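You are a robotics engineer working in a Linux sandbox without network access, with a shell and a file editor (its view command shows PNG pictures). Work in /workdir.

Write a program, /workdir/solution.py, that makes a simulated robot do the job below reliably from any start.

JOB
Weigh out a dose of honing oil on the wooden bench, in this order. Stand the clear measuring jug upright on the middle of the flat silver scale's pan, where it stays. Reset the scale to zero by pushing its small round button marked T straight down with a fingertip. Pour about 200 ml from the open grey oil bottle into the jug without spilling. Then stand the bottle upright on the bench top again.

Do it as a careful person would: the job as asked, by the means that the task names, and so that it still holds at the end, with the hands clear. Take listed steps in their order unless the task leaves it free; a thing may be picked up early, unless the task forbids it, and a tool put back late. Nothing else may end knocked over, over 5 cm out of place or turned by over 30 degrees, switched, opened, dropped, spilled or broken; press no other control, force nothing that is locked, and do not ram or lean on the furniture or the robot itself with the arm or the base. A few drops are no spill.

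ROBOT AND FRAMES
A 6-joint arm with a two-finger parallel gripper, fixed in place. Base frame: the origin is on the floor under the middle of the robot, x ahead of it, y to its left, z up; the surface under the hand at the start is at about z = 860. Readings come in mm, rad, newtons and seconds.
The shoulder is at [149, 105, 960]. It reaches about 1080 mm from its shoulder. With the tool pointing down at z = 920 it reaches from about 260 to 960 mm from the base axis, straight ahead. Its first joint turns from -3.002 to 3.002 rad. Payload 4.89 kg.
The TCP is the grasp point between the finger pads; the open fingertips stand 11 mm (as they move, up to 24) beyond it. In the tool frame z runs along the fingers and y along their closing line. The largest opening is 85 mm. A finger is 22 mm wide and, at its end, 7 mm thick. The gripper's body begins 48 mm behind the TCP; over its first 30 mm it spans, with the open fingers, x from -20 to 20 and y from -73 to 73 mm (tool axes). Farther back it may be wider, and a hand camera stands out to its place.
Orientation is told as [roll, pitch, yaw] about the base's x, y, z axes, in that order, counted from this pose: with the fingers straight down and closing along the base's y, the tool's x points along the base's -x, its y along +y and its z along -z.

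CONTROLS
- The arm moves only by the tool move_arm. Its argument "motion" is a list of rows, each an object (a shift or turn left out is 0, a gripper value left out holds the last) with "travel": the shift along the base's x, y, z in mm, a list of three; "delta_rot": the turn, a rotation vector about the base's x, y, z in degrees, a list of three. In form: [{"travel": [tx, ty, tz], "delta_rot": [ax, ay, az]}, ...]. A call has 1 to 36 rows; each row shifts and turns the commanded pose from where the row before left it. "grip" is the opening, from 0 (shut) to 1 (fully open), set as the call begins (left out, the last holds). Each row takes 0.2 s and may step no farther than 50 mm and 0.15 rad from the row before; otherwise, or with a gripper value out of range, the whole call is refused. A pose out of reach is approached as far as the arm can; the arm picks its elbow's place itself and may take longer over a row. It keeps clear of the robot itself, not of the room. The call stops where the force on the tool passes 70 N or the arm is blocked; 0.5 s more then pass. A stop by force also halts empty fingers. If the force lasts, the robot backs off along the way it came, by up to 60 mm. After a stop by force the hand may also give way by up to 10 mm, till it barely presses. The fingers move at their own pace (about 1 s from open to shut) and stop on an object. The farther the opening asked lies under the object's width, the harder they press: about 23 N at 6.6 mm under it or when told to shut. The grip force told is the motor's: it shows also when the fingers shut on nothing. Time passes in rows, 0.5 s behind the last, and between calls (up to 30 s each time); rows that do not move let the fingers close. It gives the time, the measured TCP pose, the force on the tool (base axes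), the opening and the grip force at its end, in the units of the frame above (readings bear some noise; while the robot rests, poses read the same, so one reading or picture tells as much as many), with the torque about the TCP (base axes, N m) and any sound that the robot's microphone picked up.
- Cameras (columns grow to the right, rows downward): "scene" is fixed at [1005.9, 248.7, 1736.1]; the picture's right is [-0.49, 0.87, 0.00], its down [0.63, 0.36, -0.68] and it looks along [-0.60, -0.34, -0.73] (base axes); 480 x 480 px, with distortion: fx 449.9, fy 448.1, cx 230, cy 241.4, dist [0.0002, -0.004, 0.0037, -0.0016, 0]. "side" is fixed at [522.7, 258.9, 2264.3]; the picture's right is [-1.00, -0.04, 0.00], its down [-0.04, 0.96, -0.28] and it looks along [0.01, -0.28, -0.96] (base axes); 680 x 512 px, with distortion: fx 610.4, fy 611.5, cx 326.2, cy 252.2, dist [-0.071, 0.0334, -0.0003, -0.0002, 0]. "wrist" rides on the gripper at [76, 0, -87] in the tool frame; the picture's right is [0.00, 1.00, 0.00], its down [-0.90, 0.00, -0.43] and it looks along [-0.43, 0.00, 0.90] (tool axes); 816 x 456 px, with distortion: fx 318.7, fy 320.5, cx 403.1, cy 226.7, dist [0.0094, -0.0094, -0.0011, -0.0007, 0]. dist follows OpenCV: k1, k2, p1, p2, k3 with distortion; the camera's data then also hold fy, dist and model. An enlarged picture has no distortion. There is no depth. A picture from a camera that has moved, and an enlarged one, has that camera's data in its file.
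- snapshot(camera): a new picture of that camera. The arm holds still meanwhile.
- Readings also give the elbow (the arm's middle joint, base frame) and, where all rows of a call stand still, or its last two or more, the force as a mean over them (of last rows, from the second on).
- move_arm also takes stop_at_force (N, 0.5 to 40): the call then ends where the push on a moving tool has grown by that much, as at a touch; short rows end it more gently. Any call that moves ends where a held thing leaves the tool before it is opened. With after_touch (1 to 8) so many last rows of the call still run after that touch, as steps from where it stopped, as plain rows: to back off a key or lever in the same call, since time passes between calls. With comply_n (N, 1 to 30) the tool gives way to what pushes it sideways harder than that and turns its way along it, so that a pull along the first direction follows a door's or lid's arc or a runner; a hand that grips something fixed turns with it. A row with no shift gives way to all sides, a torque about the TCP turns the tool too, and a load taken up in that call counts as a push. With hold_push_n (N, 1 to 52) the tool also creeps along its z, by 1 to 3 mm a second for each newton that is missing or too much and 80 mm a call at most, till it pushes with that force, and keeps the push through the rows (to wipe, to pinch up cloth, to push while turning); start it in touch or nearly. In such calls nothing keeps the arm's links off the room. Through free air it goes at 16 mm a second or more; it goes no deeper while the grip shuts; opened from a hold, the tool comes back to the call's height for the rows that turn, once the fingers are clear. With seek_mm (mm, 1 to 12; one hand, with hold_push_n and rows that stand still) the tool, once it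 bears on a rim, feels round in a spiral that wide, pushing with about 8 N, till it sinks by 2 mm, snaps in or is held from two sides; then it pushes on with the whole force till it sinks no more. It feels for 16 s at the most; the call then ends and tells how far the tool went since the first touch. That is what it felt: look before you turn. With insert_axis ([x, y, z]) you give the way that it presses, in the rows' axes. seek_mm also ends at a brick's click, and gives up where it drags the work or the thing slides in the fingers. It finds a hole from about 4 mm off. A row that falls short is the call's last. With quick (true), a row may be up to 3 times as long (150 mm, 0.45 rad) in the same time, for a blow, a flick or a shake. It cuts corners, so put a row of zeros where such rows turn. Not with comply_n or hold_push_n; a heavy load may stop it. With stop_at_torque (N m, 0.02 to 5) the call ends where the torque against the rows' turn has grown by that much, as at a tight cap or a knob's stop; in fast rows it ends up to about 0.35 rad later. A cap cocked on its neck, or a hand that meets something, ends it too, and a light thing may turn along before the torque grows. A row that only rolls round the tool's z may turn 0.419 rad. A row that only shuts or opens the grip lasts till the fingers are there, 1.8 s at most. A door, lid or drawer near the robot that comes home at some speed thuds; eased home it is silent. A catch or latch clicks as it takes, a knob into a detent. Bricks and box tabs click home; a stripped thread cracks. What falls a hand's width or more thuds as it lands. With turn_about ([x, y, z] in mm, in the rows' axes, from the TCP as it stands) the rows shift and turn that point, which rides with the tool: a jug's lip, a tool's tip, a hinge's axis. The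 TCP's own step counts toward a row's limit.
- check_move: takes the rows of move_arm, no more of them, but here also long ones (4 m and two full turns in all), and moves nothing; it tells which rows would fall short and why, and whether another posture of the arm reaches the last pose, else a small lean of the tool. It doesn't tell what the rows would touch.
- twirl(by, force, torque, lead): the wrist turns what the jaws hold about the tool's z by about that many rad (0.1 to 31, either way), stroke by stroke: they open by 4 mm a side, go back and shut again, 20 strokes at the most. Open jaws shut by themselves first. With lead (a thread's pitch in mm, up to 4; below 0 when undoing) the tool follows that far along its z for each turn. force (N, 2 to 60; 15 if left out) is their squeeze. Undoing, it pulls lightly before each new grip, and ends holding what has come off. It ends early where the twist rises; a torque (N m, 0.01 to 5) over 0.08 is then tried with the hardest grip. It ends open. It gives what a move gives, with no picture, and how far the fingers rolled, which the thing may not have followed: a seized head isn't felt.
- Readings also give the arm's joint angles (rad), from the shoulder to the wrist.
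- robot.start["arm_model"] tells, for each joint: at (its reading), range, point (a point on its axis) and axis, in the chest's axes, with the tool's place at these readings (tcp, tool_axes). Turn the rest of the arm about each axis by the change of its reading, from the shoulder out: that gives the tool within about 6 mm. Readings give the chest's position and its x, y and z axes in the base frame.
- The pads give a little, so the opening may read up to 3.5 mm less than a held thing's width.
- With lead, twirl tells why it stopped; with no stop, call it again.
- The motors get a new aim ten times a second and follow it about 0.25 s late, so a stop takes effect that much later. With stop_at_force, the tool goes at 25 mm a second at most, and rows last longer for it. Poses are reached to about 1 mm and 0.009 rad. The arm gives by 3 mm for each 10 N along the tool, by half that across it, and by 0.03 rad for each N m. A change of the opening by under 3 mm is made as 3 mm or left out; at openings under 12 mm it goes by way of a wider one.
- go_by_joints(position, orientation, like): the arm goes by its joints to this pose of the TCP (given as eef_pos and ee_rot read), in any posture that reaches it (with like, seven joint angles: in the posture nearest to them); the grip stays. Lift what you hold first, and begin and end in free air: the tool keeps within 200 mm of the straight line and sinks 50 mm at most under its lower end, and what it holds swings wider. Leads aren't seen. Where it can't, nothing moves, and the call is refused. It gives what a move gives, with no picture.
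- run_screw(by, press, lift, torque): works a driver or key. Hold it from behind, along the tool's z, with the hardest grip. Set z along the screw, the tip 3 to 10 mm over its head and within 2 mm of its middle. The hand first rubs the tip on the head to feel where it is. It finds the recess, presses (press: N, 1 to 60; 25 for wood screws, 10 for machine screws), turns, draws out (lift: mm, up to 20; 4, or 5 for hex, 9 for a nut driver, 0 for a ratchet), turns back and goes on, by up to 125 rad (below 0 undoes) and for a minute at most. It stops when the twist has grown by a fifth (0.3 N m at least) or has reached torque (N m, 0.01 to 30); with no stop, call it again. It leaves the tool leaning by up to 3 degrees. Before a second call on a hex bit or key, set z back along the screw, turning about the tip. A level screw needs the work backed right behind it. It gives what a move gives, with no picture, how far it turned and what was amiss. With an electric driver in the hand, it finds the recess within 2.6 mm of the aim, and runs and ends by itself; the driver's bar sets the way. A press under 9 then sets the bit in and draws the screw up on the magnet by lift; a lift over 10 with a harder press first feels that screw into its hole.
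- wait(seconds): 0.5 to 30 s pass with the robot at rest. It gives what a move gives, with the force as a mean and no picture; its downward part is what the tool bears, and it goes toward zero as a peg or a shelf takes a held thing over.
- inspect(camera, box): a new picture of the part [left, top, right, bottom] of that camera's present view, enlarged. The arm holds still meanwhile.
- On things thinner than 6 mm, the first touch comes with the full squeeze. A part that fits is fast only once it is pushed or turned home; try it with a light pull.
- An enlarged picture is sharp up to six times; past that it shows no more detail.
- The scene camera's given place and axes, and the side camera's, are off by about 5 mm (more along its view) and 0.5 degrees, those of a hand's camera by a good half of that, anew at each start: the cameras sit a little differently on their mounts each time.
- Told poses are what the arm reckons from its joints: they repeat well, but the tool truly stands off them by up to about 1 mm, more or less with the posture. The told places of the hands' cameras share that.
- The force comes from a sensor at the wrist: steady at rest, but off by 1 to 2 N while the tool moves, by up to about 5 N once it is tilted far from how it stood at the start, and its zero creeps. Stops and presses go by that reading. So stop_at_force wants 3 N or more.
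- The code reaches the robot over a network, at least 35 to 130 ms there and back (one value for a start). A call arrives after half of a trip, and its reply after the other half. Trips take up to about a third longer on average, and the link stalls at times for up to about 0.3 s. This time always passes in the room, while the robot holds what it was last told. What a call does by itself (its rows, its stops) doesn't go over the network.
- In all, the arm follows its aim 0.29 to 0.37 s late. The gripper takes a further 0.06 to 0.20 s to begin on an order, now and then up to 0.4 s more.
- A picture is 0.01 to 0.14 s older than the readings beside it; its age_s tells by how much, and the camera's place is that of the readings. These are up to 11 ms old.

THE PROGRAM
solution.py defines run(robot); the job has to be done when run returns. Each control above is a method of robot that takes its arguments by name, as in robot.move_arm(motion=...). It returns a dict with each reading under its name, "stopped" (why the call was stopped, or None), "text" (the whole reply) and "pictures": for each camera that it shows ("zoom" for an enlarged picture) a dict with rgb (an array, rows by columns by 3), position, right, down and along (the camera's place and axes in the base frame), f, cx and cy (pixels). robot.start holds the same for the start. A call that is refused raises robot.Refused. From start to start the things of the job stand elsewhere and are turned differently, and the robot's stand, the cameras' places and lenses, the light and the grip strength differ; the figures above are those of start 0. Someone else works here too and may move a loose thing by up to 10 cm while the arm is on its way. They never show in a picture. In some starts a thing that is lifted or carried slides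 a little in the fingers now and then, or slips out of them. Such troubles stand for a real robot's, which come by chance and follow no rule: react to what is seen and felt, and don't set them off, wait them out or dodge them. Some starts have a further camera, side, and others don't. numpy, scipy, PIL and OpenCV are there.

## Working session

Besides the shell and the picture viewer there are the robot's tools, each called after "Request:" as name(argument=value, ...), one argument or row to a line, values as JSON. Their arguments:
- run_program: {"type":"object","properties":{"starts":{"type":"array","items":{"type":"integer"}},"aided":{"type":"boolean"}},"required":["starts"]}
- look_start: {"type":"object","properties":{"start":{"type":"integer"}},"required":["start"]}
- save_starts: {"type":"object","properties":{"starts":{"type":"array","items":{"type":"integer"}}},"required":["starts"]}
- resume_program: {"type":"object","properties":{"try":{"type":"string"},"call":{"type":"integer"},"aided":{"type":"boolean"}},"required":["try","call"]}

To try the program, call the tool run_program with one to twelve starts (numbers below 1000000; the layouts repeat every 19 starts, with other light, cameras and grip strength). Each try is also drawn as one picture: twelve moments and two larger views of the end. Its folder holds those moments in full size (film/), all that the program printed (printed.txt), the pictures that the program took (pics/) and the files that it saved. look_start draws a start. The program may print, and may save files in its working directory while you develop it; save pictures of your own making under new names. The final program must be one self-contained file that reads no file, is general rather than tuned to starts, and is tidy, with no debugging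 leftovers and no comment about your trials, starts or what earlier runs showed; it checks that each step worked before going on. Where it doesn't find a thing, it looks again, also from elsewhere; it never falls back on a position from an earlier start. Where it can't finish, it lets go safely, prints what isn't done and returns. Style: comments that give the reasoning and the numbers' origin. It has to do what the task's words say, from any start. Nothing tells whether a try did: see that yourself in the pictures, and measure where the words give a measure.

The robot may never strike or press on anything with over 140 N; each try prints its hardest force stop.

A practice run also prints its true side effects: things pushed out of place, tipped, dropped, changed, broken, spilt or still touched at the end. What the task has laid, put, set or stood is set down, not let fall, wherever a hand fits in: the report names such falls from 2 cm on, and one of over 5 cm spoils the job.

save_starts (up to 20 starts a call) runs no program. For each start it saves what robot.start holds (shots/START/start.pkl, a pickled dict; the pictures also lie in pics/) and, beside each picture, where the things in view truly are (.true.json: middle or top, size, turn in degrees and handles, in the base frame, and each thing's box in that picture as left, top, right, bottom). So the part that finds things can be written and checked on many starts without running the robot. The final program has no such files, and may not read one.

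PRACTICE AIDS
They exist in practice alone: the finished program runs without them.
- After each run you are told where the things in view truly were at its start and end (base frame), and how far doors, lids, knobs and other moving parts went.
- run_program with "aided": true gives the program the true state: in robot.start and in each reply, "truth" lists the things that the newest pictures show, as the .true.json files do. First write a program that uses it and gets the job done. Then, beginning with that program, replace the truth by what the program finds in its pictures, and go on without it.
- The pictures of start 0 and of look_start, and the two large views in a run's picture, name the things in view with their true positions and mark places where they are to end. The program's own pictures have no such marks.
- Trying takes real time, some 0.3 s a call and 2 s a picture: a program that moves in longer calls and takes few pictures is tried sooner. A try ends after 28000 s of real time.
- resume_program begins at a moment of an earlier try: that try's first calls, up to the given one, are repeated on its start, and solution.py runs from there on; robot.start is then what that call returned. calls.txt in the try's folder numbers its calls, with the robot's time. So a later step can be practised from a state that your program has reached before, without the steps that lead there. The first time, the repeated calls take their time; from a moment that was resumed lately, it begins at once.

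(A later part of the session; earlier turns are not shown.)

```bash
cd /workdir; ls runs; cat runs/018_start4/log.txt | cut -c1-260
```

```text
002_start0
003_start0
004_start0
005_start0
006_start0
007_start18
008_start0
008_start1
008_start2
008_start3
008_start4
008_start5
009_start0
010_start0
011_start10
011_start11
011_start13
011_start14
011_start7
011_start8
011_start9
012_start0
013_start0
014_start0
015_start0
016_start0
017_start0
018_start1
018_start2
018_start3
018_start4
1 follow<travel<survey<locate<calibrate 5 t 1.7 [480.4, 159.5, 1299.7] F [-0.4, -0.3, 0.3] M [0.05, -0.05, 0.01] gap 85.2 0.0    
2 wide<survey<locate<calibrate snapshot
3 follow<travel<survey<locate<calibrate 9 t 4.3 [479.0, -130.4, 1299.4] F [-0.2, 0.0, -0.2] M [0.01, -0.02, 0.01] gap 85.2 0.0    
4 wide<survey<locate<calibrate snapshot
5 follow<travel<survey<locate<calibrate 9 t 7.2 [479.3, -420.2, 1300.7] F [0.5, 0.2, 0.2] M [-0.02, 0.04, 0.0] gap 85.2 0.1    
6 wide<survey<locate<calibrate snapshot
7 follow<travel<look_at<locate<calibrate 9 t 11.1 [591.1, -178.0, 1198.2] F [0.1, -0.9, 1.0] M [0.16, -0.01, -0.02] gap 85.2 0.0    
8 wide<look_at<locate<calibrate snapshot
9 enlarged<look_at<locate<calibrate inspect
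   fit scale [ 583.3 -177.9    0.2] 0.37
   look scale [ 584.4 -178.8   -0. ] -> [ 583.3 -177.9    0.2] err (array([-6.7,  2.1]), np.float64(0.2))
10 follow<travel<look_at<calibrate 23 t 16.7 [528.2, -188.8, 1198.0] F [0.2, 0.3, 0.2] M [-0.02, 0.02, 0.01] gap 85.2 0.0    
11 wide<look_at<calibrate snapshot
12 enlarged<look_at<calibrate inspect
   fit scale [ 591.7 -179.     0.4] 0.39
   look scale [ 583.3 -177.9    0.2] -> [ 591.7 -179.     0.4] err (array([1.7, 1. ]), np.float64(0.4))
13 follow<travel<look_at<locate 23 t 23.6 [423.2, 12.7, 1240.7] F [0.9, -0.7, 0.4] M [0.11, 0.1, -0.02] gap 85.2 0.1    
14 wide<look_at<locate snapshot
15 enlarged<look_at<locate inspect
   fit bottle [390.3   8.2 119.6] 0.49
   look bottle [385.   12.9 121.2] -> [390.3   8.2 119.6] err (array([-0.7,  0.2]), np.float64(-0.4))
16 follow<travel<look_at<locate<place_jug 12 t 27.3 [540.2, -415.9, 1184.9] F [0.6, 0.2, 0.3] M [0.0, 0.07, -0.01] gap 85.2 0.0    
17 wide<look_at<locate<place_jug snapshot
18 enlarged<look_at<locate<place_jug inspect
   fit jug [ 504.5 -416.    69. ] 0.23
   look jug [ 499.  -415.5   74. ] -> [ 504.5 -416.    69. ] err (array([1.49, 1.83]), np.float64(1.0))
19 follow<travel<reach<move<place_jug 13 t 31.7 [559.9, -436.8, 1040.1] F [0.3, -0.2, 0.6] M [0.04, 0.02, 0.01] gap 42.8 0.0     jug [-13.  53. 111.] tilt 0 foot 860.0
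20 wide<reach<move<place_jug snapshot
   still jug [ -0.5  -2.5 -12. ] 0.15 True
21 follow<reach<move<place_jug 12 t 35.0 [557.1, -436.9, 984.5] F [-0.1, 0.3, 0.6] M [-0.03, -0.04, 0.0] gap 42.8 0.1     jug [-15.  54.  56.] tilt 0 foot 860.0
22 grip<move<place_jug 1 t 36.5 [557.1, -436.9, 984.7] F [-0.17, 0.05, 0.74] M [0.03, 0.05, 0.02] gap 5.2 24.5     jug [-15.  52.  55.] tilt 0 foot 860.0
23 follow<carry<move<place_jug 25 t 42.2 [548.1, -219.7, 1027.1] F [-0.1, -0.7, -1.5] M [0.06, 0.06, 0.0] gap 5.2 24.6     jug [-15.  52.  56.] tilt 1 foot 900.0
24 follow<carry<set_down<move<place_jug 1 t 43.1 [546.9, -218.9, 1026.9] F [0.3, 0.0, -1.6] M [-0.04, 0.08, 0.02] gap 5.2 24.0     jug [-15.  52.  56.] tilt 1 foot 901.0
25 follow<shift<set_down<move<place_jug 5 t 44.8 [547.3, -219.0, 1010.2] F [0.0, 0.1, -0.9] M [-0.05, 0.07, 0.02] gap 5.2 24.4     jug [-15.  52.  57.] tilt 1 foot 884.0
26 follow<shift<set_down<move<place_jug 16 t 46.6 [547.4, -219.3, 1003.2] F [0.5, -0.1, -0.8] M [0.0, 0.11, 0.03] gap 5.2 24.3  stopped in row 6: the force on the tool changed by as much as was aske   jug [-14.  52.  56.] tilt 0 foot 878.0
27 grip<set_down<move<place_jug 1 t 48.1 [547.5, -219.2, 1003.3] F [0.14, 0.03, 0.43] M [0.01, 0.03, 0.03] gap 42.8 0.0     jug [-15.  52.  56.] tilt 0 foot 878.0
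28 follow<set_down<move<place_jug 4 t 49.6 [544.7, -220.9, 1057.1] F [0.1, 0.1, -0.3] M [-0.01, 0.02, 0.0] gap 42.8 0.0     jug [-16.  52. 110.] tilt 0 foot 878.0
29 follow<travel<look_at<locate<place_jug 10 t 52.3 [629.7, -178.3, 1186.5] F [0.0, -0.7, 0.2] M [0.12, 0.0, -0.05] gap 85.2 0.0    
30 wide<look_at<locate<place_jug snapshot
31 enlarged<look_at<locate<place_jug inspect
   fit jug [ 590.64 -180.99  310.  ] 0.17
   look jug [ 588.14 -178.99  -44.81] -> [ 590.64 -180.99  310.  ] err (array([ 4.56, -1.69]), np.float64(-3.0))
32 follow<travel<look_at<locate<place_jug 3 t 53.9 [593.6, -180.0, 1199.1] F [0.4, -0.4, 0.3] M [0.09, 0.04, -0.02] gap 85.2 0.1    
33 wide<look_at<locate<place_jug snapshot
34 enlarged<look_at<locate<place_jug inspect
   fit scale [ 587.31 -179.07    0.6 ] 0.38
   look scale [ 587.41 -179.17    0.2 ] -> [ 587.31 -179.07    0.6 ] err (array([-2.69,  0.93]), np.float64(0.6))
35 follow<travel<press_button<tare 8 t 57.6 [483.0, -234.9, 1053.7] F [0.0, 0.2, 0.7] M [0.0, -0.01, 0.01] gap 0.0 18.9    
36 follow<press_button<tare 6 t 59.5 [483.8, -235.9, 949.0] F [0.3, 0.2, 0.6] M [-0.01, 0.03, 0.01] gap 0.0 19.0     jug [-121.  -14.   -1.] tilt 0 foot 878.0
37 follow<press_button<tare 8 t 61.8 [482.6, -236.1, 911.3] F [0.5, 0.2, 0.8] M [-0.01, 0.06, 0.02] gap 0.0 19.3     jug [-122.  -15.  -39.] tilt 0 foot 878.0
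38 press_button<tare 16 t 65.9 [482.7, -236.0, 914.2] F [0.0, -0.1, -0.4] M [0.03, 0.01, -0.02] gap 0.0 19.1 click    jug [-122.  -15.  -36.] tilt 0 foot 878.0
39 follow<shift<press_button<tare 7 t 68.0 [483.0, -235.9, 1074.7] F [-0.1, 0.0, -0.1] M [0.03, -0.04, 0.02] gap 0.0 19.0    
40 follow<travel<look_at<locate<weigh<tare 7 t 70.1 [592.9, -179.8, 1198.4] F [-0.1, -0.5, 0.6] M [0.09, -0.04, -0.01] gap 85.2 0.0    
41 wide<look_at<locate<weigh<tare snapshot
42 enlarged<look_at<locate<weigh<tare inspect
   fit scale [ 586.91 -178.17    0.8 ] 0.38
   look scale [ 587.31 -179.07    0.6 ] -> [ 586.91 -178.17    0.8 ] err (array([-3.09,  1.83]), np.float64(0.8))
43 enlarged<display<weigh<tare inspect
      read_display (0, 'tilt', 60.3)
44 follow<travel<look_at<locate<pour_oil 8 t 72.8 [428.8, 7.8, 1241.1] F [0.3, -0.6, 0.7] M [0.12, 0.02, -0.05] gap 85.2 0.0    
45 wide<look_at<locate<pour_oil snapshot
46 enlarged<look_at<locate<pour_oil inspect
   fit bottle [390.    8.2 120. ] 0.49
   look bottle [390.3   8.2 119.6] -> [390.    8.2 120. ] err (array([-1. ,  0.2]), np.float64(0.0))
47 follow<travel<reach<move<pour_oil 18 t 77.5 [391.4, 8.1, 1140.6] F [0.1, -0.1, 0.7] M [0.04, 0.03, 0.03] gap 85.2 0.0    
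48 wide<reach<move<pour_oil snapshot
   still bottle [1. 0. 0.] 0.4 True
49 follow<reach<move<pour_oil 13 t 81.0 [390.1, 8.1, 1075.5] F [0.2, 0.1, 0.7] M [0.0, 0.04, 0.01] gap 85.2 0.1     tle [  0.  -1. 104.] tilt 0 foot 860.0
50 grip<move<pour_oil 1 t 82.6 [390.3, 8.2, 1075.8] F [0.43, 0.18, 0.87] M [0.06, 0.01, 0.02] gap 38.0 25.4     tle [  0.  -1. 104.] tilt 0 foot 860.0
51 follow<carry<move<pour_oil 26 t 88.5 [389.7, 8.3, 1094.4] F [0.0, -0.4, -8.9] M [0.07, -0.01, -0.01] gap 34.0 26.0     tle [  0.  -2. 111.] tilt 0 foot 871.0
52 follow<carry<set_down<move<pour_oil 1 t 89.4 [389.8, 8.5, 1093.5] F [0.2, 0.0, -9.1] M [0.04, 0.04, 0.0] gap 34.0 25.6     tle [ -0.  -1. 112.] tilt 1 foot 870.0
53 follow<shift<set_down<move<pour_oil 3 t 90.7 [390.1, 8.6, 1083.5] F [0.0, 0.1, -8.5] M [0.02, 0.02, 0.03] gap 34.0 25.5     tle [ -0.  -0. 112.] tilt 1 foot 860.0
54 follow<shift<set_down<move<pour_oil 16 t 92.0 [389.9, 8.1, 1083.0] F [-0.2, 0.0, -8.5] M [0.02, -0.01, 0.01] gap 34.0 25.8  stopped in row 3: the force on the tool changed by as much as was aske   tle [ -1.  -1. 111.] tilt 1 foot 860.0
55 grip<set_down<move<pour_oil 1 t 93.7 [390.2, 8.1, 1082.6] F [0.02, -0.14, -0.88] M [0.04, 0.0, -0.01] gap 85.2 0.0     tle [  0.  -2. 112.] tilt 0 foot 860.0
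56 follow<set_down<move<pour_oil 5 t 95.4 [389.2, 8.3, 1148.2] F [0.0, -0.2, -0.3] M [0.06, -0.01, 0.0] gap 85.2 0.1    
57 follow<travel<look_at<locate<pour_oil 13 t 98.7 [430.0, 6.1, 1241.2] F [-0.2, -0.4, -0.2] M [0.06, -0.01, -0.02] gap 85.2 0.1    
58 wide<look_at<locate<pour_oil snapshot
59 enlarged<look_at<locate<pour_oil inspect
   fit bottle [392.19   6.39  78.8 ] 0.5
   look bottle [390.59   7.09  79.58] -> [392.19   6.39  78.8 ] err (array([-0.81, -0.61]), np.float64(-0.2))
60 follow<travel<reach<pour_once<pour_oil 17 t 103.1 [373.4, -90.3, 1149.6] F [-0.1, 0.3, 3.4] M [-0.43, 0.15, 0.07] gap 85.2 0.0    
61 wide<reach<pour_once<pour_oil snapshot
   still bottle [ 0. -1.  0.] 0.49 True
62 follow<travel<reach<pour_once<pour_oil 5 t 104.9 [372.9, -91.5, 1023.6] F [-0.2, 0.4, 3.4] M [-0.45, 0.16, 0.04] gap 85.2 0.0     tle [-15.   0. 112.] tilt 0 foot 860.0
63 wide<reach<pour_once<pour_oil snapshot
   still bottle [2. 9. 0.] 0.3 True
64 follow<reach<pour_once<pour_oil 1 t 106.0 [372.1, -92.4, 989.4] F [-0.4, 0.4, 3.5] M [-0.43, 0.16, 0.03] gap 85.2 0.0     tle [ 18.   1. 102.] tilt 0 foot 860.0
65 follow<reach<pour_once<pour_oil 18 t 110.3 [388.1, -9.5, 959.0] F [-0.4, -0.4, 3.0] M [-0.35, 0.14, 0.04] gap 85.2 0.1     tle [17.  2. 12.] tilt 0 foot 860.0
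66 grip<pour_once<pour_oil 1 t 112.4 [388.3, -9.7, 959.1] F [0.75, -0.68, 3.22] M [-0.38, 0.11, -0.06] gap 57.2 25.7     tle [18.  0. 12.] tilt 0 foot 860.0
67 wide<pour_once<pour_oil snapshot
      fit_held [ 4.5 -6.  -8. ]
68 follow<carry<pour_once<pour_oil 26 t 118.4 [379.3, -146.0, 984.0] F [-0.5, 1.0, -7.1] M [-0.38, 0.27, 0.0] gap 57.2 25.7     tle [17.  0. 12.] tilt 0 foot 884.0
69 wide<seated<pour_once<pour_oil snapshot
      fit_held [ 0.5 -2.   2. ]
70 follow<carry<pour_once<pour_oil 22 t 123.7 [457.4, -161.4, 1076.6] F [-0.7, 0.8, -7.5] M [-0.38, 0.0, -0.01] gap 57.2 26.2     tle [19. -0. 12.] tilt 55 foot 958.0
71 wide<seated<dose<pour_once<pour_oil snapshot
      fit_held [ -0.5   6.  -16. ]
72 follow<carry<set_down<pour_once<pour_oil 36 t 131.8 [382.9, -75.1, 984.0] F [0.1, 0.4, -6.2] M [-0.5, 0.27, 0.08] gap 57.2 25.8     tle [18.  1. 12.] tilt 0 foot 885.0
73 follow<carry<set_down<pour_once<pour_oil 11 t 134.6 [387.4, -14.0, 984.5] F [-0.6, 0.0, -6.1] M [-0.51, 0.15, 0.0] gap 57.2 25.3     tle [18.  0. 12.] tilt 0 foot 885.0
74 follow<shift<set_down<pour_once<pour_oil 5 t 136.3 [387.4, -13.2, 967.0] F [-0.4, 0.7, -5.8] M [-0.58, 0.19, 0.03] gap 57.2 25.8     tle [18. -0. 12.] tilt 0 foot 868.0
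75 follow<shift<set_down<pour_once<pour_oil 16 t 138.3 [386.7, -12.8, 959.2] F [-0.7, -0.5, -2.7] M [-0.42, 0.22, 0.06] gap 57.2 25.6  stopped in row 7: the force on the tool changed by as much as was aske   tle [18.  1. 12.] tilt 0 foot 860.0
76 grip<set_down<pour_once<pour_oil 1 t 139.8 [386.9, -13.0, 959.1] F [-0.59, 0.34, 1.9] M [-0.38, 0.16, 0.01] gap 85.2 0.1     tle [17.  1. 12.] tilt 0 foot 860.0
77 follow<set_down<pour_once<pour_oil 6 t 141.6 [371.2, -91.6, 988.4] F [-0.3, 0.5, 3.0] M [-0.4, 0.14, 0.04] gap 85.2 0.1     tle [17.  1. 98.] tilt 0 foot 860.0
78 follow<travel<look_at<locate<pour_oil 20 t 146.3 [429.6, 7.8, 1240.8] F [0.4, -0.4, -0.1] M [0.07, 0.06, -0.02] gap 85.2 0.0    
79 wide<look_at<locate<pour_oil snapshot
80 enlarged<look_at<locate<pour_oil inspect
   fit bottle [390.49   3.06  78.4 ] 0.5
   look bottle [390.49   6.66  78.28] -> [390.49   3.06  78.4 ] err (array([-0.51, -0.94]), np.float64(-0.6))
81 follow<travel<look_at<locate<weigh<pour_oil 8 t 148.9 [593.6, -179.2, 1199.0] F [0.1, -0.2, 0.4] M [0.04, 0.01, -0.03] gap 85.2 0.1    
82 wide<look_at<locate<weigh<pour_oil snapshot
83 enlarged<look_at<locate<weigh<pour_oil inspect
   fit scale [ 587.31 -179.27    0.4 ] 0.37
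   look scale [ 586.91 -178.17    0.8 ] -> [ 587.31 -179.27    0.4 ] err (array([-2.69,  0.73]), np.float64(0.4))
84 enlarged<display<weigh<pour_oil inspect
      read_display (0, 'tilt', 60.5)
85 follow<travel<look_at<locate<place_jug<pour_oil 3 t 150.6 [631.4, -180.4, 1185.7] F [0.1, -0.5, 0.9] M [0.09, 0.01, -0.03] gap 85.2 0.1    
86 wide<look_at<locate<place_jug<pour_oil snapshot
87 enlarged<look_at<locate<place_jug<pour_oil inspect
   fit jug [ 587.14 -178.49  312.  ] 0.16
   look jug [ 590.64 -180.99  310.  ] -> [ 587.14 -178.49  312.  ] err (array([1.06, 0.81]), np.float64(-1.0))
88 follow<travel<look_at<locate<place_jug<pour_oil 3 t 152.1 [593.5, -179.9, 1198.7] F [0.6, 0.0, 0.5] M [0.01, 0.07, -0.01] gap 85.2 0.0    
89 wide<look_at<locate<place_jug<pour_oil snapshot
90 enlarged<look_at<locate<place_jug<pour_oil inspect
   fit scale [ 587.21 -178.37    0.6 ] 0.38
   look scale [ 587.31 -179.27    0.4 ] -> [ 587.21 -178.37    0.6 ] err (array([-2.79,  1.63]), np.float64(0.6))
91 follow<travel<look_at<locate<pour_oil 8 t 154.7 [429.7, 3.5, 1241.2] F [0.1, -0.1, 0.7] M [0.05, 0.0, -0.04] gap 85.2 0.1    
92 wide<look_at<locate<pour_oil snapshot
93 enlarged<look_at<locate<pour_oil inspect
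   fit bottle [390.19   2.86  78.4 ] 0.5
   look bottle [390.49   3.06  78.4 ] -> [390.19   2.86  78.4 ] err (array([-0.81, -1.14]), np.float64(-0.6))
94 follow<travel<reach<pour_once<pour_oil 17 t 159.1 [369.6, -95.8, 1149.7] F [-0.3, 1.0, 3.2] M [-0.44, 0.17, 0.04] gap 85.2 0.1    
95 wide<reach<pour_once<pour_oil snapshot
   still bottle [ 0. -1.  0.] 0.49 True
96 follow<travel<reach<pour_once<pour_oil 5 t 160.9 [370.7, -95.0, 1023.5] F [0.0, 0.5, 3.5] M [-0.46, 0.2, 0.1] gap 85.2 0.0     tle [-15.  -1. 113.] tilt 0 foot 860.0
97 wide<reach<pour_once<pour_oil snapshot
   still bottle [2. 8. 0.] 0.29 True
98 follow<reach<pour_once<pour_oil 1 t 161.9 [370.4, -94.6, 989.6] F [-0.3, 0.3, 3.2] M [-0.41, 0.15, 0.04] gap 85.2 0.1     tle [ 17.   1. 101.] tilt 0 foot 860.0
99 follow<reach<pour_once<pour_oil 18 t 166.2 [385.9, -13.9, 959.1] F [-0.7, 0.3, 3.0] M [-0.34, 0.14, 0.01] gap 85.2 0.0     tle [18.  1. 13.] tilt 0 foot 860.0
100 grip<pour_once<pour_oil 1 t 168.3 [386.0, -14.0, 959.1] F [0.78, -0.55, 2.79] M [-0.29, 0.1, -0.03] gap 57.2 26.2     tle [18.  0. 13.] tilt 0 foot 860.0
101 wide<pour_once<pour_oil snapshot
      fit_held [ 6. -8. -5.]
102 follow<carry<pour_once<pour_oil 26 t 174.4 [374.5, -143.4, 984.1] F [-0.3, 1.3, -6.9] M [-0.42, 0.32, 0.0] gap 57.2 26.0     tle [18. -0. 13.] tilt 0 foot 885.0
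103 wide<seated<pour_once<pour_oil snapshot
      fit_held [0.5 0.  1. ]
104 follow<carry<pour_once<pour_oil 22 t 179.7 [454.5, -158.5, 1077.3] F [-1.0, 0.9, -7.1] M [-0.43, 0.03, -0.04] gap 57.2 25.7     tle [18. -0. 13.] tilt 52 foot 956.0
105 wide<seated<dose<pour_once<pour_oil snapshot
      fit_held [0.5 2.  0. ]
106 enlarged<display<dose<pour_once<pour_oil inspect
      read_display (None, 'tilt', 54.6)
107 follow<carry<dose<pour_once<pour_oil 1 t 180.8 [452.8, -157.8, 1078.8] F [-0.1, 0.6, -7.7] M [-0.35, 0.03, 0.03] gap 57.2 25.9     tle [18. -0. 12.] tilt 54 foot 960.0
108 wide<seated<dose<pour_once<pour_oil snapshot
      fit_held [-0.5  2.  -2. ]
109 enlarged<display<dose<pour_once<pour_oil inspect
      read_display (None, 'tilt', 57.3)
110 follow<carry<dose<pour_once<pour_oil 1 t 182.0 [451.4, -157.4, 1078.4] F [-0.1, 0.5, -7.1] M [-0.39, 0.08, 0.05] gap 57.2 25.6     tle [19. -0. 12.] tilt 56 foot 960.0
111 wide<seated<dose<pour_once<pour_oil snapshot
      fit_held [0.5 2.  0. ]
112 enlarged<display<dose<pour_once<pour_oil inspect
      read_display (None, 'tilt', 58.8)
113 follow<carry<dose<pour_once<pour_oil 1 t 183.1 [449.9, -158.0, 1079.9] F [-1.1, 0.4, -7.8] M [-0.3, -0.04, -0.02] gap 57.2 26.1     tle [18. -1. 13.] tilt 58 foot 963.0
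114 wide<seated<dose<pour_once<pour_oil snapshot
      fit_held [-0.5  2.  -2. ]
115 enlarged<display<dose<pour_once<pour_oil inspect
      read_display (0, 'tilt', 60.9)
116 follow<carry<dose<pour_once<pour_oil 1 t 184.3 [449.4, -156.8, 1080.6] F [-0.1, 0.5, -7.2] M [-0.38, 0.04, 0.03] gap 57.2 26.3     tle [18. -0. 12.] tilt 60 foot 966.0
117 wide<seated<dose<pour_once<pour_oil snapshot
      fit_held [ 0.  2. -1.]
118 enlarged<display<dose<pour_once<pour_oil inspect
      read_display (0, 'tilt', 63.2)
119 follow<carry<dose<pour_once<pour_oil 1 t 185.5 [447.8, -157.2, 1081.9] F [-0.5, 0.7, -7.5] M [-0.39, -0.01, 0.0] gap 57.2 26.5     tle [18. -0. 12.] tilt 62 foot 968.0
120 wide<seated<dose<pour_once<pour_oil snapshot
      fit_held [-0.5  2.  -2. ]
121 enlarged<display<dose<pour_once<pour_oil inspect
      read_display (0, 'tilt', 64.7)
122 follow<carry<dose<pour_once<pour_oil 1 t 186.7 [447.5, -156.8, 1082.1] F [-0.3, 0.1, -7.2] M [-0.36, 0.0, 0.03] gap 57.2 26.0     tle [18.  0. 13.] tilt 64 foot 971.0
123 wide<seated<dose<pour_once<pour_oil snapshot
      fit_held [-0.5  2.  -2. ]
124 enlarged<display<dose<pour_once<pour_oil inspect
      read_display (0, 'tilt', 67.1)
125 follow<carry<dose<pour_once<pour_oil 1 t 187.8 [447.4, -156.6, 1083.8] F [-0.4, 0.5, -7.4] M [-0.4, -0.04, 0.02] gap 57.2 26.3     tle [18.  0. 12.] tilt 66 foot 975.0
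126 wide<seated<dose<pour_once<pour_oil snapshot
      fit_held [0.5 2.  0. ]
127 enlarged<display<dose<pour_once<pour_oil inspect
      read_display (0, 'tilt', 69.3)
128 follow<carry<dose<pour_once<pour_oil 1 t 189.0 [446.8, -156.8, 1084.6] F [-0.2, 0.2, -7.1] M [-0.38, -0.01, 0.04] gap 57.2 25.9     tle [18. -1. 13.] tilt 68 foot 977.0
129 wide<seated<dose<pour_once<pour_oil snapshot
      fit_held [-0.5  2.  -2. ]
130 enlarged<display<dose<pour_once<pour_oil inspect
      read_display (0, 'tilt', 71.0)
131 follow<carry<dose<pour_once<pour_oil 1 t 190.2 [445.8, -156.3, 1085.2] F [-0.2, 0.3, -7.0] M [-0.39, -0.03, 0.02] gap 57.2 26.1     tle [18. -0. 13.] tilt 70 foot 980.0
132 wide<seated<dose<pour_once<pour_oil snapshot
      fit_held [ 0.  2. -1.]
133 enlarged<display<dose<pour_once<pour_oil inspect
      read_display (0, 'tilt', 72.8)
134 follow<carry<dose<pour_once<pour_oil 1 t 191.3 [446.2, -155.7, 1085.9] F [-0.6, 0.3, -6.7] M [-0.4, -0.06, -0.03] gap 57.2 25.4     tle [19.  0. 13.] tilt 72 foot 983.0
135 wide<seated<dose<pour_once<pour_oil snapshot
      fit_held [-0.5  2.  -2. ]
136 enlarged<display<dose<pour_once<pour_oil inspect
      read_display (0, 'tilt', 75.0)
137 follow<carry<dose<pour_once<pour_oil 1 t 192.5 [446.8, -157.0, 1085.9] F [-0.4, 0.3, -6.2] M [-0.48, -0.02, 0.01] gap 57.2 25.9     tle [18.  0. 12.] tilt 74 foot 986.0
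138 wide<seated<dose<pour_once<pour_oil snapshot
      fit_held [-0.5  2.  -2. ]
139 enlarged<display<dose<pour_once<pour_oil inspect
      read_display (0, 'tilt', 77.0)
140 follow<carry<dose<pour_once<pour_oil 1 t 193.7 [446.2, -155.9, 1086.8] F [-0.5, 0.2, -6.9] M [-0.4, -0.08, 0.0] gap 57.2 25.9     tle [18.  0. 13.] tilt 76 foot 989.0
141 wide<seated<dose<pour_once<pour_oil snapshot
      fit_held [-0.5  2.  -2. ]
142 enlarged<display<dose<pour_once<pour_oil inspect
      read_display (12, 'tilt', 79.1)
143 follow<carry<dose<pour_once<pour_oil 1 t 194.9 [446.6, -156.9, 1087.5] F [-0.4, 0.6, -6.5] M [-0.45, -0.05, -0.01] gap 57.2 25.8     tle [18.  0. 12.] tilt 77 foot 991.0
144 wide<seated<dose<pour_once<pour_oil snapshot
      fit_held [-0.5  2.  -2. ]
145 enlarged<display<dose<pour_once<pour_oil inspect
      read_display (32, 'tilt', 79.8)
146 follow<carry<dose<pour_once<pour_oil 1 t 196.2 [446.6, -156.3, 1086.6] F [-0.5, 0.4, -6.4] M [-0.43, -0.07, -0.02] gap 57.2 25.1     tle [18. -0. 12.] tilt 77 foot 991.0
147 wide<seated<dose<pour_once<pour_oil snapshot
      fit_held [-0.5  2.  -2. ]
148 enlarged<display<dose<pour_once<pour_oil inspect
      read_display (48, 'tilt', 80.3)
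149 follow<carry<dose<pour_once<pour_oil 1 t 197.3 [446.6, -156.0, 1087.7] F [-0.6, 0.3, -6.5] M [-0.42, -0.07, -0.01] gap 57.2 25.4     tle [18. -0. 12.] tilt 78 foot 993.0
150 wide<seated<dose<pour_once<pour_oil snapshot
      fit_held [-0.5  2.  -2. ]
151 enlarged<display<dose<pour_once<pour_oil inspect
      read_display (63, 'tilt', 81.1)
152 follow<carry<dose<pour_once<pour_oil 1 t 198.5 [446.7, -157.0, 1088.8] F [-0.2, 0.3, -6.2] M [-0.44, -0.04, 0.03] gap 57.2 26.0     tle [18. -0. 12.] tilt 79 foot 995.0
153 wide<seated<dose<pour_once<pour_oil snapshot
      fit_held [-0.5  2.  -2. ]
154 enlarged<display<dose<pour_once<pour_oil inspect
      read_display (79, 'tilt', 81.9)
155 follow<carry<dose<pour_once<pour_oil 1 t 199.7 [446.7, -156.5, 1087.6] F [-0.3, 0.0, -5.6] M [-0.43, -0.06, -0.01] gap 57.2 25.3     tle [18. -0. 13.] tilt 80 foot 995.0
156 wide<seated<dose<pour_once<pour_oil snapshot
      fit_held [-0.5  2.  -2. ]
157 enlarged<display<dose<pour_once<pour_oil inspect
      read_display (96, 'tilt', 82.6)
158 follow<carry<dose<pour_once<pour_oil 1 t 200.9 [447.9, -156.8, 1089.1] F [-0.4, 0.3, -5.5] M [-0.46, -0.04, 0.01] gap 57.2 25.7     tle [18. -1. 12.] tilt 80 foot 997.0
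159 wide<seated<dose<pour_once<pour_oil snapshot
      fit_held [-0.5  2.  -2. ]
160 enlarged<display<dose<pour_once<pour_oil inspect
      read_display (112, 'tilt', 83.1)
161 follow<carry<dose<pour_once<pour_oil 1 t 202.0 [447.5, -157.1, 1089.3] F [-0.5, 0.2, -5.6] M [-0.44, -0.08, 0.0] gap 57.2 25.9     tle [18. -0. 12.] tilt 81 foot 999.0
162 wide<seated<dose<pour_once<pour_oil snapshot
      fit_held [ 0.  2. -1.]
163 enlarged<display<dose<pour_once<pour_oil inspect
      read_display (128, 'tilt', 84.0)
164 follow<carry<dose<pour_once<pour_oil 1 t 203.2 [447.6, -156.8, 1089.5] F [-0.3, 0.3, -5.3] M [-0.46, -0.07, 0.02] gap 57.2 25.4     tle [18. -0. 13.] tilt 81 foot 999.0
165 wide<seated<dose<pour_once<pour_oil snapshot
      fit_held [-0.5  2.  -2. ]
166 enlarged<display<dose<pour_once<pour_oil inspect
      read_display (145, 'tilt', 84.1)
167 follow<carry<dose<pour_once<pour_oil 1 t 204.6 [447.7, -156.1, 1089.8] F [-0.8, 0.1, -5.0] M [-0.44, -0.11, -0.03] gap 57.2 26.2     tle [18. -1. 13.] tilt 82 foot 1001.0
168 wide<seated<dose<pour_once<pour_oil snapshot
      fit_held [-0.5  2.  -2. ]
169 enlarged<display<dose<pour_once<pour_oil inspect
      read_display (160, 'tilt', 84.8)
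170 follow<carry<dose<pour_once<pour_oil 1 t 205.7 [448.0, -156.8, 1090.2] F [-0.6, 0.4, -5.3] M [-0.43, -0.09, -0.03] gap 57.2 25.7     tle [18. -0. 13.] tilt 82 foot 1001.0
171 wide<seated<dose<pour_once<pour_oil snapshot
      fit_held [-0.5  2.  -2. ]
172 enlarged<display<dose<pour_once<pour_oil inspect
      read_display (173, 'tilt', 84.8)
173 follow<carry<set_down<pour_once<pour_oil 36 t 213.9 [377.4, -112.1, 982.7] F [-0.5, 0.4, -5.3] M [-0.43, 0.26, 0.04] gap 57.2 25.4     tle [12.  0. 17.] tilt 6 foot 870.0
174 follow<carry<set_down<pour_once<pour_oil 18 t 218.2 [386.2, -17.7, 983.1] F [-0.5, -0.1, -4.7] M [-0.52, 0.17, 0.02] gap 57.2 26.1     tle [13.  1. 17.] tilt 6 foot 871.0
175 follow<shift<set_down<pour_once<pour_oil 5 t 220.1 [385.6, -17.7, 970.0] F [-0.5, 0.7, -4.6] M [-0.51, 0.18, 0.0] gap 57.2 25.7  stopped in row 5: the force on the tool changed by as much as was aske   tle [12.  0. 17.] tilt 5 foot 859.0
176 grip<set_down<pour_once<pour_oil 1 t 221.6 [385.8, -17.5, 970.3] F [-0.41, 0.47, 1.11] M [-0.35, 0.13, 0.04] gap 85.2 0.0     tle [11.  2. 27.] tilt 0 foot 860.0
177 follow<set_down<pour_once<pour_oil 6 t 223.4 [369.6, -95.1, 999.2] F [-0.7, 0.6, 2.7] M [-0.34, 0.14, -0.01] gap 85.2 0.0     tle [ 11.   2. 111.] tilt 0 foot 860.0
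178 follow<travel<look_at<locate<pour_oil 20 t 228.1 [427.6, 0.8, 1242.0] F [0.1, -0.1, 0.1] M [0.03, 0.01, -0.02] gap 85.2 0.1    
179 wide<look_at<locate<pour_oil snapshot
180 enlarged<look_at<locate<pour_oil inspect
   fit bottle [392.72   9.86  73.4 ] 0.5
   look bottle [389.82   1.16  78.33] -> [392.72   9.86  73.4 ] err (array([-1.28, -0.14]), np.float64(-0.6))
181 follow<travel<look_at<locate<weigh<pour_oil 8 t 230.7 [594.2, -178.7, 1198.3] F [-0.1, 0.1, 0.5] M [0.0, -0.03, 0.0] gap 85.2 0.0    
182 wide<look_at<locate<weigh<pour_oil snapshot
183 enlarged<look_at<locate<weigh<pour_oil inspect
   fit scale [ 587.11 -178.77    0.6 ] 0.38
   look scale [ 587.21 -178.37    0.6 ] -> [ 587.11 -178.77    0.6 ] err (array([-2.89,  1.23]), np.float64(0.6))
184 enlarged<display<weigh<pour_oil inspect
      read_display (175, 'tilt', 60.4)
```

```bash
cd /workdir; cat t17.py t13.py mont.py; grep -E "fit_held" runs/018_start1/log.txt | head -8;  grep -E "fit_held" runs/018_start2/log.txt | head -8;  grep -E "fit_held" runs/018_start3/log.txt | head -8
```

```text
from t13 import *; import time,sol,inspect
src=inspect.getsource(sol.fit_held).replace("return shifts[scores.argmax()]","raw=evidence(shifts,.6); return shifts[scores.argmax()],shifts[raw.argmax()],round(float(raw.max()),2),None if usual is None else round(float(raw[np.linalg.norm(shifts - usual, axis=1) < 4].max()),2)")
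exec(src,sol.__dict__); fh=sol.fit_held
np.set_printoptions(precision=1,suppress=True)
H=held_pics('017_start0'); u=fh(View(H[0][0])); print(u); u=u[0]
for run in('017_start0','016_start0','014_start0','013_start0'):
    for p,tool,off,tilt in held_pics(run):
        cmd=np.degrees(np.arccos((tool[:3,:3]@SIDE_GRASP[:3,:3].T)[2,2]))
        t=time.time(); r=fh(View(p),u); print(run[:3],off,'tilt',tilt,round(cmd),'|',r[0]-u,r[1]-u,r[2:],round(time.time()-t,2))
from sol import *; import pickle,sys; from mont import mont
def tool_of(r): return frame(Rotation.from_euler('xyz',r['ee_rot']).as_matrix()@DOWNWARD,r['eef_pos'])
def held_pics(run):
    out=[]
    for who,p,T,r in pickle.load(open(f'runs/{run}/pics.pkl','rb')):
        t=T.get('honing oil bottle')
        if 'dist' in p and t:
            tool=tool_of(r); off=(np.array(t['centre'])-tool[:3,3])@tool[:3,:3]
            if np.linalg.norm(off)<60: out.append((p,tool,off,t.get('tilt')))
    return out
if __name__=='__main__':
    H=held_pics('017_start0'); ims=[]
    for i,(x,z) in ((0,(-16,100)),(3,(-16,100)),(15,(-18,93)),(22,(-16,112))):
        p,tool,off,tilt=H[i]; print(off,tilt)
        b=tool@np.linalg.inv(frame(SIDE_GRASP[:3,:3],[x,0,z])); v=View(p); im=np.ascontiguousarray(p['rgb'][...,::-1])
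        px=v.pixel(BOTTLE_SKIN@b[:3,:3].T+b[:3,3]).reshape(45,48,2)
        for ring in px:
            for k in(ring[:,0].argmin(),ring[:,0].argmax()): cv2.circle(im,tuple(np.int32(ring[k])),2,(0,0,255),-1)
        ims.append(im)
    cv2.imwrite('v/a.png',mont(ims,2))
import cv2, numpy as np, sys
def mont(ims, cols, w=None):
    if w: ims=[cv2.resize(i,(w,int(i.shape[0]*w/i.shape[1])),interpolation=cv2.INTER_AREA) for i in ims]
    H=max(i.shape[0] for i in ims); W=max(i.shape[1] for i in ims)
    rows=(len(ims)+cols-1)//cols
    o=np.zeros((rows*H,cols*W,3),np.uint8)
    for k,i in enumerate(ims):
        if i.ndim==2: i=cv2.cvtColor(i,cv2.COLOR_GRAY2BGR)
        o[k//cols*H:k//cols*H+i.shape[0],k%cols*W:k%cols*W+i.shape[1]]=i
    return o
if __name__=='__main__':
    out=sys.argv[1]; cols=int(sys.argv[2]); w=int(sys.argv[3])
    ims=[]
    for f in sys.argv[4:]:
        i=cv2.imread(f); cv2.putText(i,f[-34:],(3,14),0,0.5,(0,255,255),1); ims.append(i)
    cv2.imwrite(out,mont(ims,cols,w or None))
      fit_held [-1. -6. -3.]
      fit_held [ 0. -2.  0.]
      fit_held [ 0. -2.  0.]
      fit_held [ 0. -2.  0.]
      fit_held [ 0. -2.  0.]
      fit_held [-0.5  0.   0. ]
      fit_held [ 0.  0. -1.]
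      fit_held [ 0.  0. -1.]
      fit_held [-2.  0. -4.]
      fit_held [0.5 0.  0. ]
      fit_held [0. 0. 0.]
      fit_held [0. 0. 0.]
      fit_held [0. 0. 0.]
      fit_held [0. 0. 0.]
      fit_held [0. 0. 0.]
      fit_held [ 0. -2.  0.]
      fit_held [ 0. -4. -1.]
      fit_held [ 0. -2.  1.]
      fit_held [0. 0. 1.]
      fit_held [0. 0. 1.]
      fit_held [ 0. -2.  1.]
      fit_held [0. 0. 0.]
      fit_held [0. 0. 0.]
      fit_held [ 0. -2.  1.]
```

```bash
cd /workdir; grep -vE "snapshot|inspect|dose<|fit_held|read_display" runs/018_start2/log.txt | cut -c1-250 | sed -n 18,100p
```

```text
21 follow<travel<look_at<locate<place_jug 29 t 43.5 [608.4, -438.0, 1185.1] F [-0.3, -0.1, 0.0] M [0.01, -0.06, 0.0] gap 85.2 0.1    
   fit jug [ 588.5 -449.5  320. ] 0.06
24 follow<travel<look_at<locate<place_jug 7 t 45.9 [548.4, -526.9, 1186.1] F [-0.4, 0.0, 0.4] M [0.01, -0.06, 0.01] gap 85.2 0.0    
   fit jug [ 507.5 -528.   208. ] 0.39
   look jug [ 577. -463.  210.] -> [ 507.5 -528.   208. ] err (array([-2.49, -0.76]), np.float64(-1.0))
27 follow<travel<reach<move<place_jug 24 t 52.7 [480.9, -475.4, 1040.2] F [0.3, -0.3, 0.3] M [0.04, 0.06, 0.0] gap 42.4 0.1     jug [-15.  54. 111.] tilt 0 foot 860.0
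   still jug [ 1.5  1.  20. ] 0.24 True
29 follow<reach<move<place_jug 12 t 56.0 [480.9, -478.2, 984.6] F [-0.6, -0.7, -0.1] M [0.09, -0.08, 0.01] gap 42.4 0.1     jug [-14.  54.  56.] tilt 0 foot 860.0
30 grip<move<place_jug 1 t 57.7 [480.8, -478.2, 984.8] F [-0.62, -0.48, 0.05] M [0.03, -0.11, 0.01] gap 5.2 27.9     jug [-15.  52.  55.] tilt 0 foot 860.0
31 follow<carry<move<place_jug 25 t 63.5 [676.1, -122.2, 1026.8] F [-0.2, -0.5, -2.0] M [0.01, 0.03, 0.02] gap 5.2 27.9     jug [-15.  52.  57.] tilt 1 foot 899.0
32 follow<carry<set_down<move<place_jug 1 t 64.4 [676.2, -123.5, 1027.2] F [0.3, -0.2, -2.3] M [-0.02, 0.11, 0.01] gap 5.2 28.1     jug [-14.  53.  58.] tilt 1 foot 900.0
33 follow<shift<set_down<move<place_jug 5 t 66.2 [676.4, -123.7, 1010.0] F [-0.3, -0.3, -1.6] M [-0.01, 0.03, 0.01] gap 5.2 27.8     jug [-15.  53.  57.] tilt 1 foot 882.0
34 follow<shift<set_down<move<place_jug 16 t 68.0 [676.5, -123.9, 1004.5] F [0.0, -0.5, -0.9] M [0.05, 0.03, 0.01] gap 5.2 28.2  stopped in row 6: the force on the tool changed by as much as was aske   jug [-14.  53.  57.] tilt 0 foot 878.0
35 grip<set_down<move<place_jug 1 t 69.5 [676.6, -123.8, 1004.5] F [0.05, -0.14, -0.37] M [0.0, 0.0, 0.01] gap 42.8 0.2     jug [-14.  52.  57.] tilt 0 foot 878.0
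36 follow<set_down<move<place_jug 4 t 71.0 [673.9, -125.4, 1059.4] F [-0.4, 0.0, -0.3] M [-0.01, -0.07, -0.01] gap 42.8 0.1     jug [-15.  52. 112.] tilt 0 foot 878.0
37 follow<travel<look_at<locate<place_jug 10 t 73.8 [758.4, -84.4, 1186.5] F [0.1, -0.9, -0.1] M [0.12, 0.0, -0.02] gap 85.2 0.0    
   fit jug [717.18 -82.38 310.  ] 0.18
   look jug [717.18 -83.88 -45.09] -> [717.18 -82.38 310.  ] err (array([2.29, 1.11]), np.float64(-4.0))
40 follow<travel<look_at<locate<place_jug 3 t 75.3 [722.5, -82.6, 1197.6] F [0.6, -0.7, 0.3] M [0.1, 0.08, -0.01] gap 85.2 0.0    
   fit scale [715.99 -83.03  -0.  ] 0.46
   look scale [715.99 -83.03  -0.  ] -> [715.99 -83.03  -0.  ] err (array([-2.01, -0.03]), np.float64(0.0))
43 follow<travel<press_button<tare 8 t 79.2 [610.9, -138.4, 1054.5] F [-0.1, -0.7, -0.1] M [0.09, -0.03, 0.01] gap 0.0 20.7    
44 follow<press_button<tare 6 t 81.1 [611.3, -138.3, 950.1] F [-0.2, 0.0, -0.1] M [0.0, -0.04, 0.02] gap 0.0 20.8     jug [-122.  -15.    1.] tilt 0 foot 878.0
45 follow<press_button<tare 8 t 83.5 [611.3, -138.6, 910.0] F [0.3, 0.0, 0.1] M [0.01, 0.03, 0.01] gap 0.0 20.6     jug [-122.  -15.  -40.] tilt 0 foot 878.0
46 press_button<tare 16 t 87.3 [611.3, -138.7, 914.2] F [0.1, -0.6, -0.7] M [0.08, 0.01, 0.01] gap 0.0 20.8 click    jug [-122.  -15.  -36.] tilt 0 foot 878.0
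47 follow<shift<press_button<tare 7 t 89.4 [611.1, -138.4, 1074.9] F [0.2, 0.2, -0.1] M [-0.03, 0.02, -0.01] gap 0.0 21.2    
48 follow<travel<look_at<locate<weigh<tare 7 t 91.6 [722.6, -83.1, 1198.3] F [0.1, -0.5, 0.2] M [0.07, 0.0, 0.0] gap 85.2 0.0    
   fit scale [715.69 -83.03   0.2 ] 0.46
   look scale [715.99 -83.03  -0.  ] -> [715.69 -83.03   0.2 ] err (array([-2.31, -0.03]), np.float64(0.2))
52 follow<travel<look_at<locate<pour_oil 10 t 94.6 [501.9, 196.2, 1241.0] F [0.0, -0.4, 0.2] M [0.06, -0.01, 0.0] gap 85.2 0.1    
   fit bottle [463.4 196.7 138.4] 0.46
   look bottle [463.4 196.7 138.4] -> [463.4 196.7 138.4] err (array([-1.6, -0.3]), np.float64(0.4))
55 follow<travel<reach<move<pour_oil 20 t 99.7 [464.6, 196.4, 1139.5] F [0.3, -0.3, 0.3] M [0.04, 0.04, 0.01] gap 85.2 0.0    
   still bottle [ 2. -1.  0.] 0.42 True
57 follow<reach<move<pour_oil 13 t 103.2 [463.4, 196.4, 1076.1] F [-0.7, -0.6, -0.1] M [0.08, -0.1, 0.01] gap 85.2 0.1     tle [  1.  -2. 105.] tilt 0 foot 860.0
58 grip<move<pour_oil 1 t 105.0 [463.5, 196.6, 1076.5] F [-0.27, 0.1, 0.36] M [0.04, -0.03, 0.02] gap 37.6 30.3     tle [  1.  -1. 104.] tilt 0 foot 860.0
59 follow<carry<move<pour_oil 26 t 110.9 [463.7, 196.8, 1094.3] F [-0.1, -0.4, -9.4] M [0.08, -0.02, 0.0] gap 34.0 30.1     tle [ -0.   0. 120.] tilt 0 foot 862.0
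60 follow<carry<set_down<move<pour_oil 1 t 111.8 [463.1, 196.2, 1093.4] F [-0.4, -0.2, -9.8] M [0.04, -0.07, -0.01] gap 34.0 29.7     tle [  0.   0. 120.] tilt 0 foot 861.0
61 follow<shift<set_down<move<pour_oil 3 t 113.1 [463.3, 196.4, 1091.8] F [-0.1, -0.8, -8.2] M [0.13, -0.1, 0.0] gap 34.0 30.0  stopped in row 3: the force on the tool changed by as much as was aske   tle [  0.  -0. 120.] tilt 0 foot 860.0
62 grip<set_down<move<pour_oil 1 t 115.2 [463.0, 196.5, 1092.1] F [-0.26, -0.47, -1.46] M [0.06, -0.01, 0.01] gap 85.2 0.1     tle [  1.   1. 121.] tilt 0 foot 860.0
63 follow<set_down<move<pour_oil 5 t 117.0 [462.7, 196.7, 1157.2] F [0.4, -0.2, -0.7] M [0.02, 0.06, 0.0] gap 85.2 0.1    
64 follow<travel<look_at<locate<pour_oil 13 t 120.3 [501.0, 195.3, 1240.9] F [0.4, -0.6, -0.4] M [0.08, 0.07, -0.01] gap 85.2 0.0    
   fit bottle [460.07 195.52  77.  ] 0.49
   look bottle [462.37 196.12  79.98] -> [460.07 195.52  77.  ] err (array([-1.93, -0.48]), np.float64(0.0))
67 follow<travel<reach<pour_once<pour_oil 17 t 124.7 [438.1, 98.0, 1148.9] F [-0.1, -1.0, -1.9] M [0.24, -0.07, 0.08] gap 85.2 0.1    
   still bottle [2. 1. 0.] 0.45 True
69 follow<travel<reach<pour_once<pour_oil 5 t 126.5 [438.0, 98.1, 1024.2] F [-0.2, -1.5, -2.4] M [0.31, -0.09, 0.09] gap 85.2 0.0     tle [-16.   2. 113.] tilt 0 foot 860.0
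   still bottle [2. 2. 0.] 0.27 True
71 follow<reach<pour_once<pour_oil 1 t 127.6 [436.7, 98.1, 988.9] F [-0.4, -0.8, -2.1] M [0.24, -0.09, 0.06] gap 85.2 0.1     tle [ 18.   2. 101.] tilt 0 foot 860.0
72 follow<reach<pour_once<pour_oil 18 t 131.9 [456.8, 179.0, 958.3] F [0.1, -1.8, -2.5] M [0.36, -0.07, 0.13] gap 85.2 0.1     tle [18.  1. 12.] tilt 0 foot 860.0
73 grip<pour_once<pour_oil 1 t 134.1 [457.2, 178.8, 958.6] F [0.51, -2.04, -2.16] M [0.34, -0.02, 0.03] gap 57.2 29.7     tle [19. -0. 13.] tilt 0 foot 860.0
75 follow<carry<pour_once<pour_oil 26 t 140.2 [505.6, -45.6, 983.8] F [-0.3, -1.0, -12.3] M [0.19, -0.17, 0.1] gap 57.2 29.2     tle [19.  0. 12.] tilt 0 foot 885.0
77 follow<carry<pour_once<pour_oil 22 t 145.5 [584.9, -60.8, 1076.9] F [-0.2, -0.6, -10.6] M [0.0, -0.1, 0.02] gap 57.2 29.8     tle [19. -1. 13.] tilt 54 foot 958.0
143 follow<carry<set_down<pour_once<pour_oil 36 t 178.0 [479.0, 11.9, 983.3] F [-0.8, -1.8, -10.3] M [0.24, -0.15, 0.1] gap 57.2 30.1     tle [16. -0. 14.] tilt 3 foot 880.0
144 follow<carry<set_down<pour_once<pour_oil 18 t 182.3 [454.3, 176.2, 983.7] F [-0.3, -1.9, -9.8] M [0.18, -0.06, 0.08] gap 57.2 30.0     tle [17.  1. 14.] tilt 3 foot 880.0
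145 follow<shift<set_down<pour_once<pour_oil 5 t 184.1 [454.8, 175.6, 966.9] F [-0.4, -1.2, -9.8] M [0.14, -0.08, 0.05] gap 57.2 29.5     tle [17. -0. 14.] tilt 3 foot 863.0
146 follow<shift<set_down<pour_once<pour_oil 16 t 185.6 [454.7, 175.8, 961.8] F [0.0, -1.6, -9.7] M [0.16, -0.06, 0.11] gap 57.2 30.6  stopped in row 5: the force on the tool changed by as much as was aske   tle [17.  0. 14.] tilt 1 foot 860.0
147 grip<set_down<pour_once<pour_oil 1 t 187.2 [455.1, 175.8, 962.3] F [-0.32, -1.57, -3.65] M [0.29, -0.11, 0.06] gap 85.2 0.1     tle [15.  0. 17.] tilt 0 foot 860.0
148 follow<set_down<pour_once<pour_oil 6 t 189.1 [436.8, 97.9, 990.9] F [-0.6, -1.4, -2.4] M [0.31, -0.1, 0.02] gap 85.2 0.0     tle [ 15.   0. 102.] tilt 0 foot 860.0
149 follow<travel<look_at<locate<pour_oil 20 t 193.8 [498.9, 195.4, 1241.9] F [0.1, -1.1, 0.1] M [0.16, 0.01, -0.02] gap 85.2 0.1    
   fit bottle [458.43 195.08  76.6 ] 0.49
   look bottle [459.43 195.78  76.87] -> [458.43 195.08  76.6 ] err (array([-1.57, -0.92]), np.float64(-0.4))
152 follow<travel<look_at<locate<weigh<pour_oil 10 t 196.8 [721.7, -83.1, 1198.7] F [0.4, -0.7, 0.0] M [0.11, 0.05, 0.01] gap 85.2 0.0    
   fit scale [715.99 -83.33  -0.  ] 0.46
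   look scale [715.69 -83.03   0.2 ] -> [715.99 -83.33  -0.  ] err (array([-2.01, -0.33]), np.float64(0.0))
```

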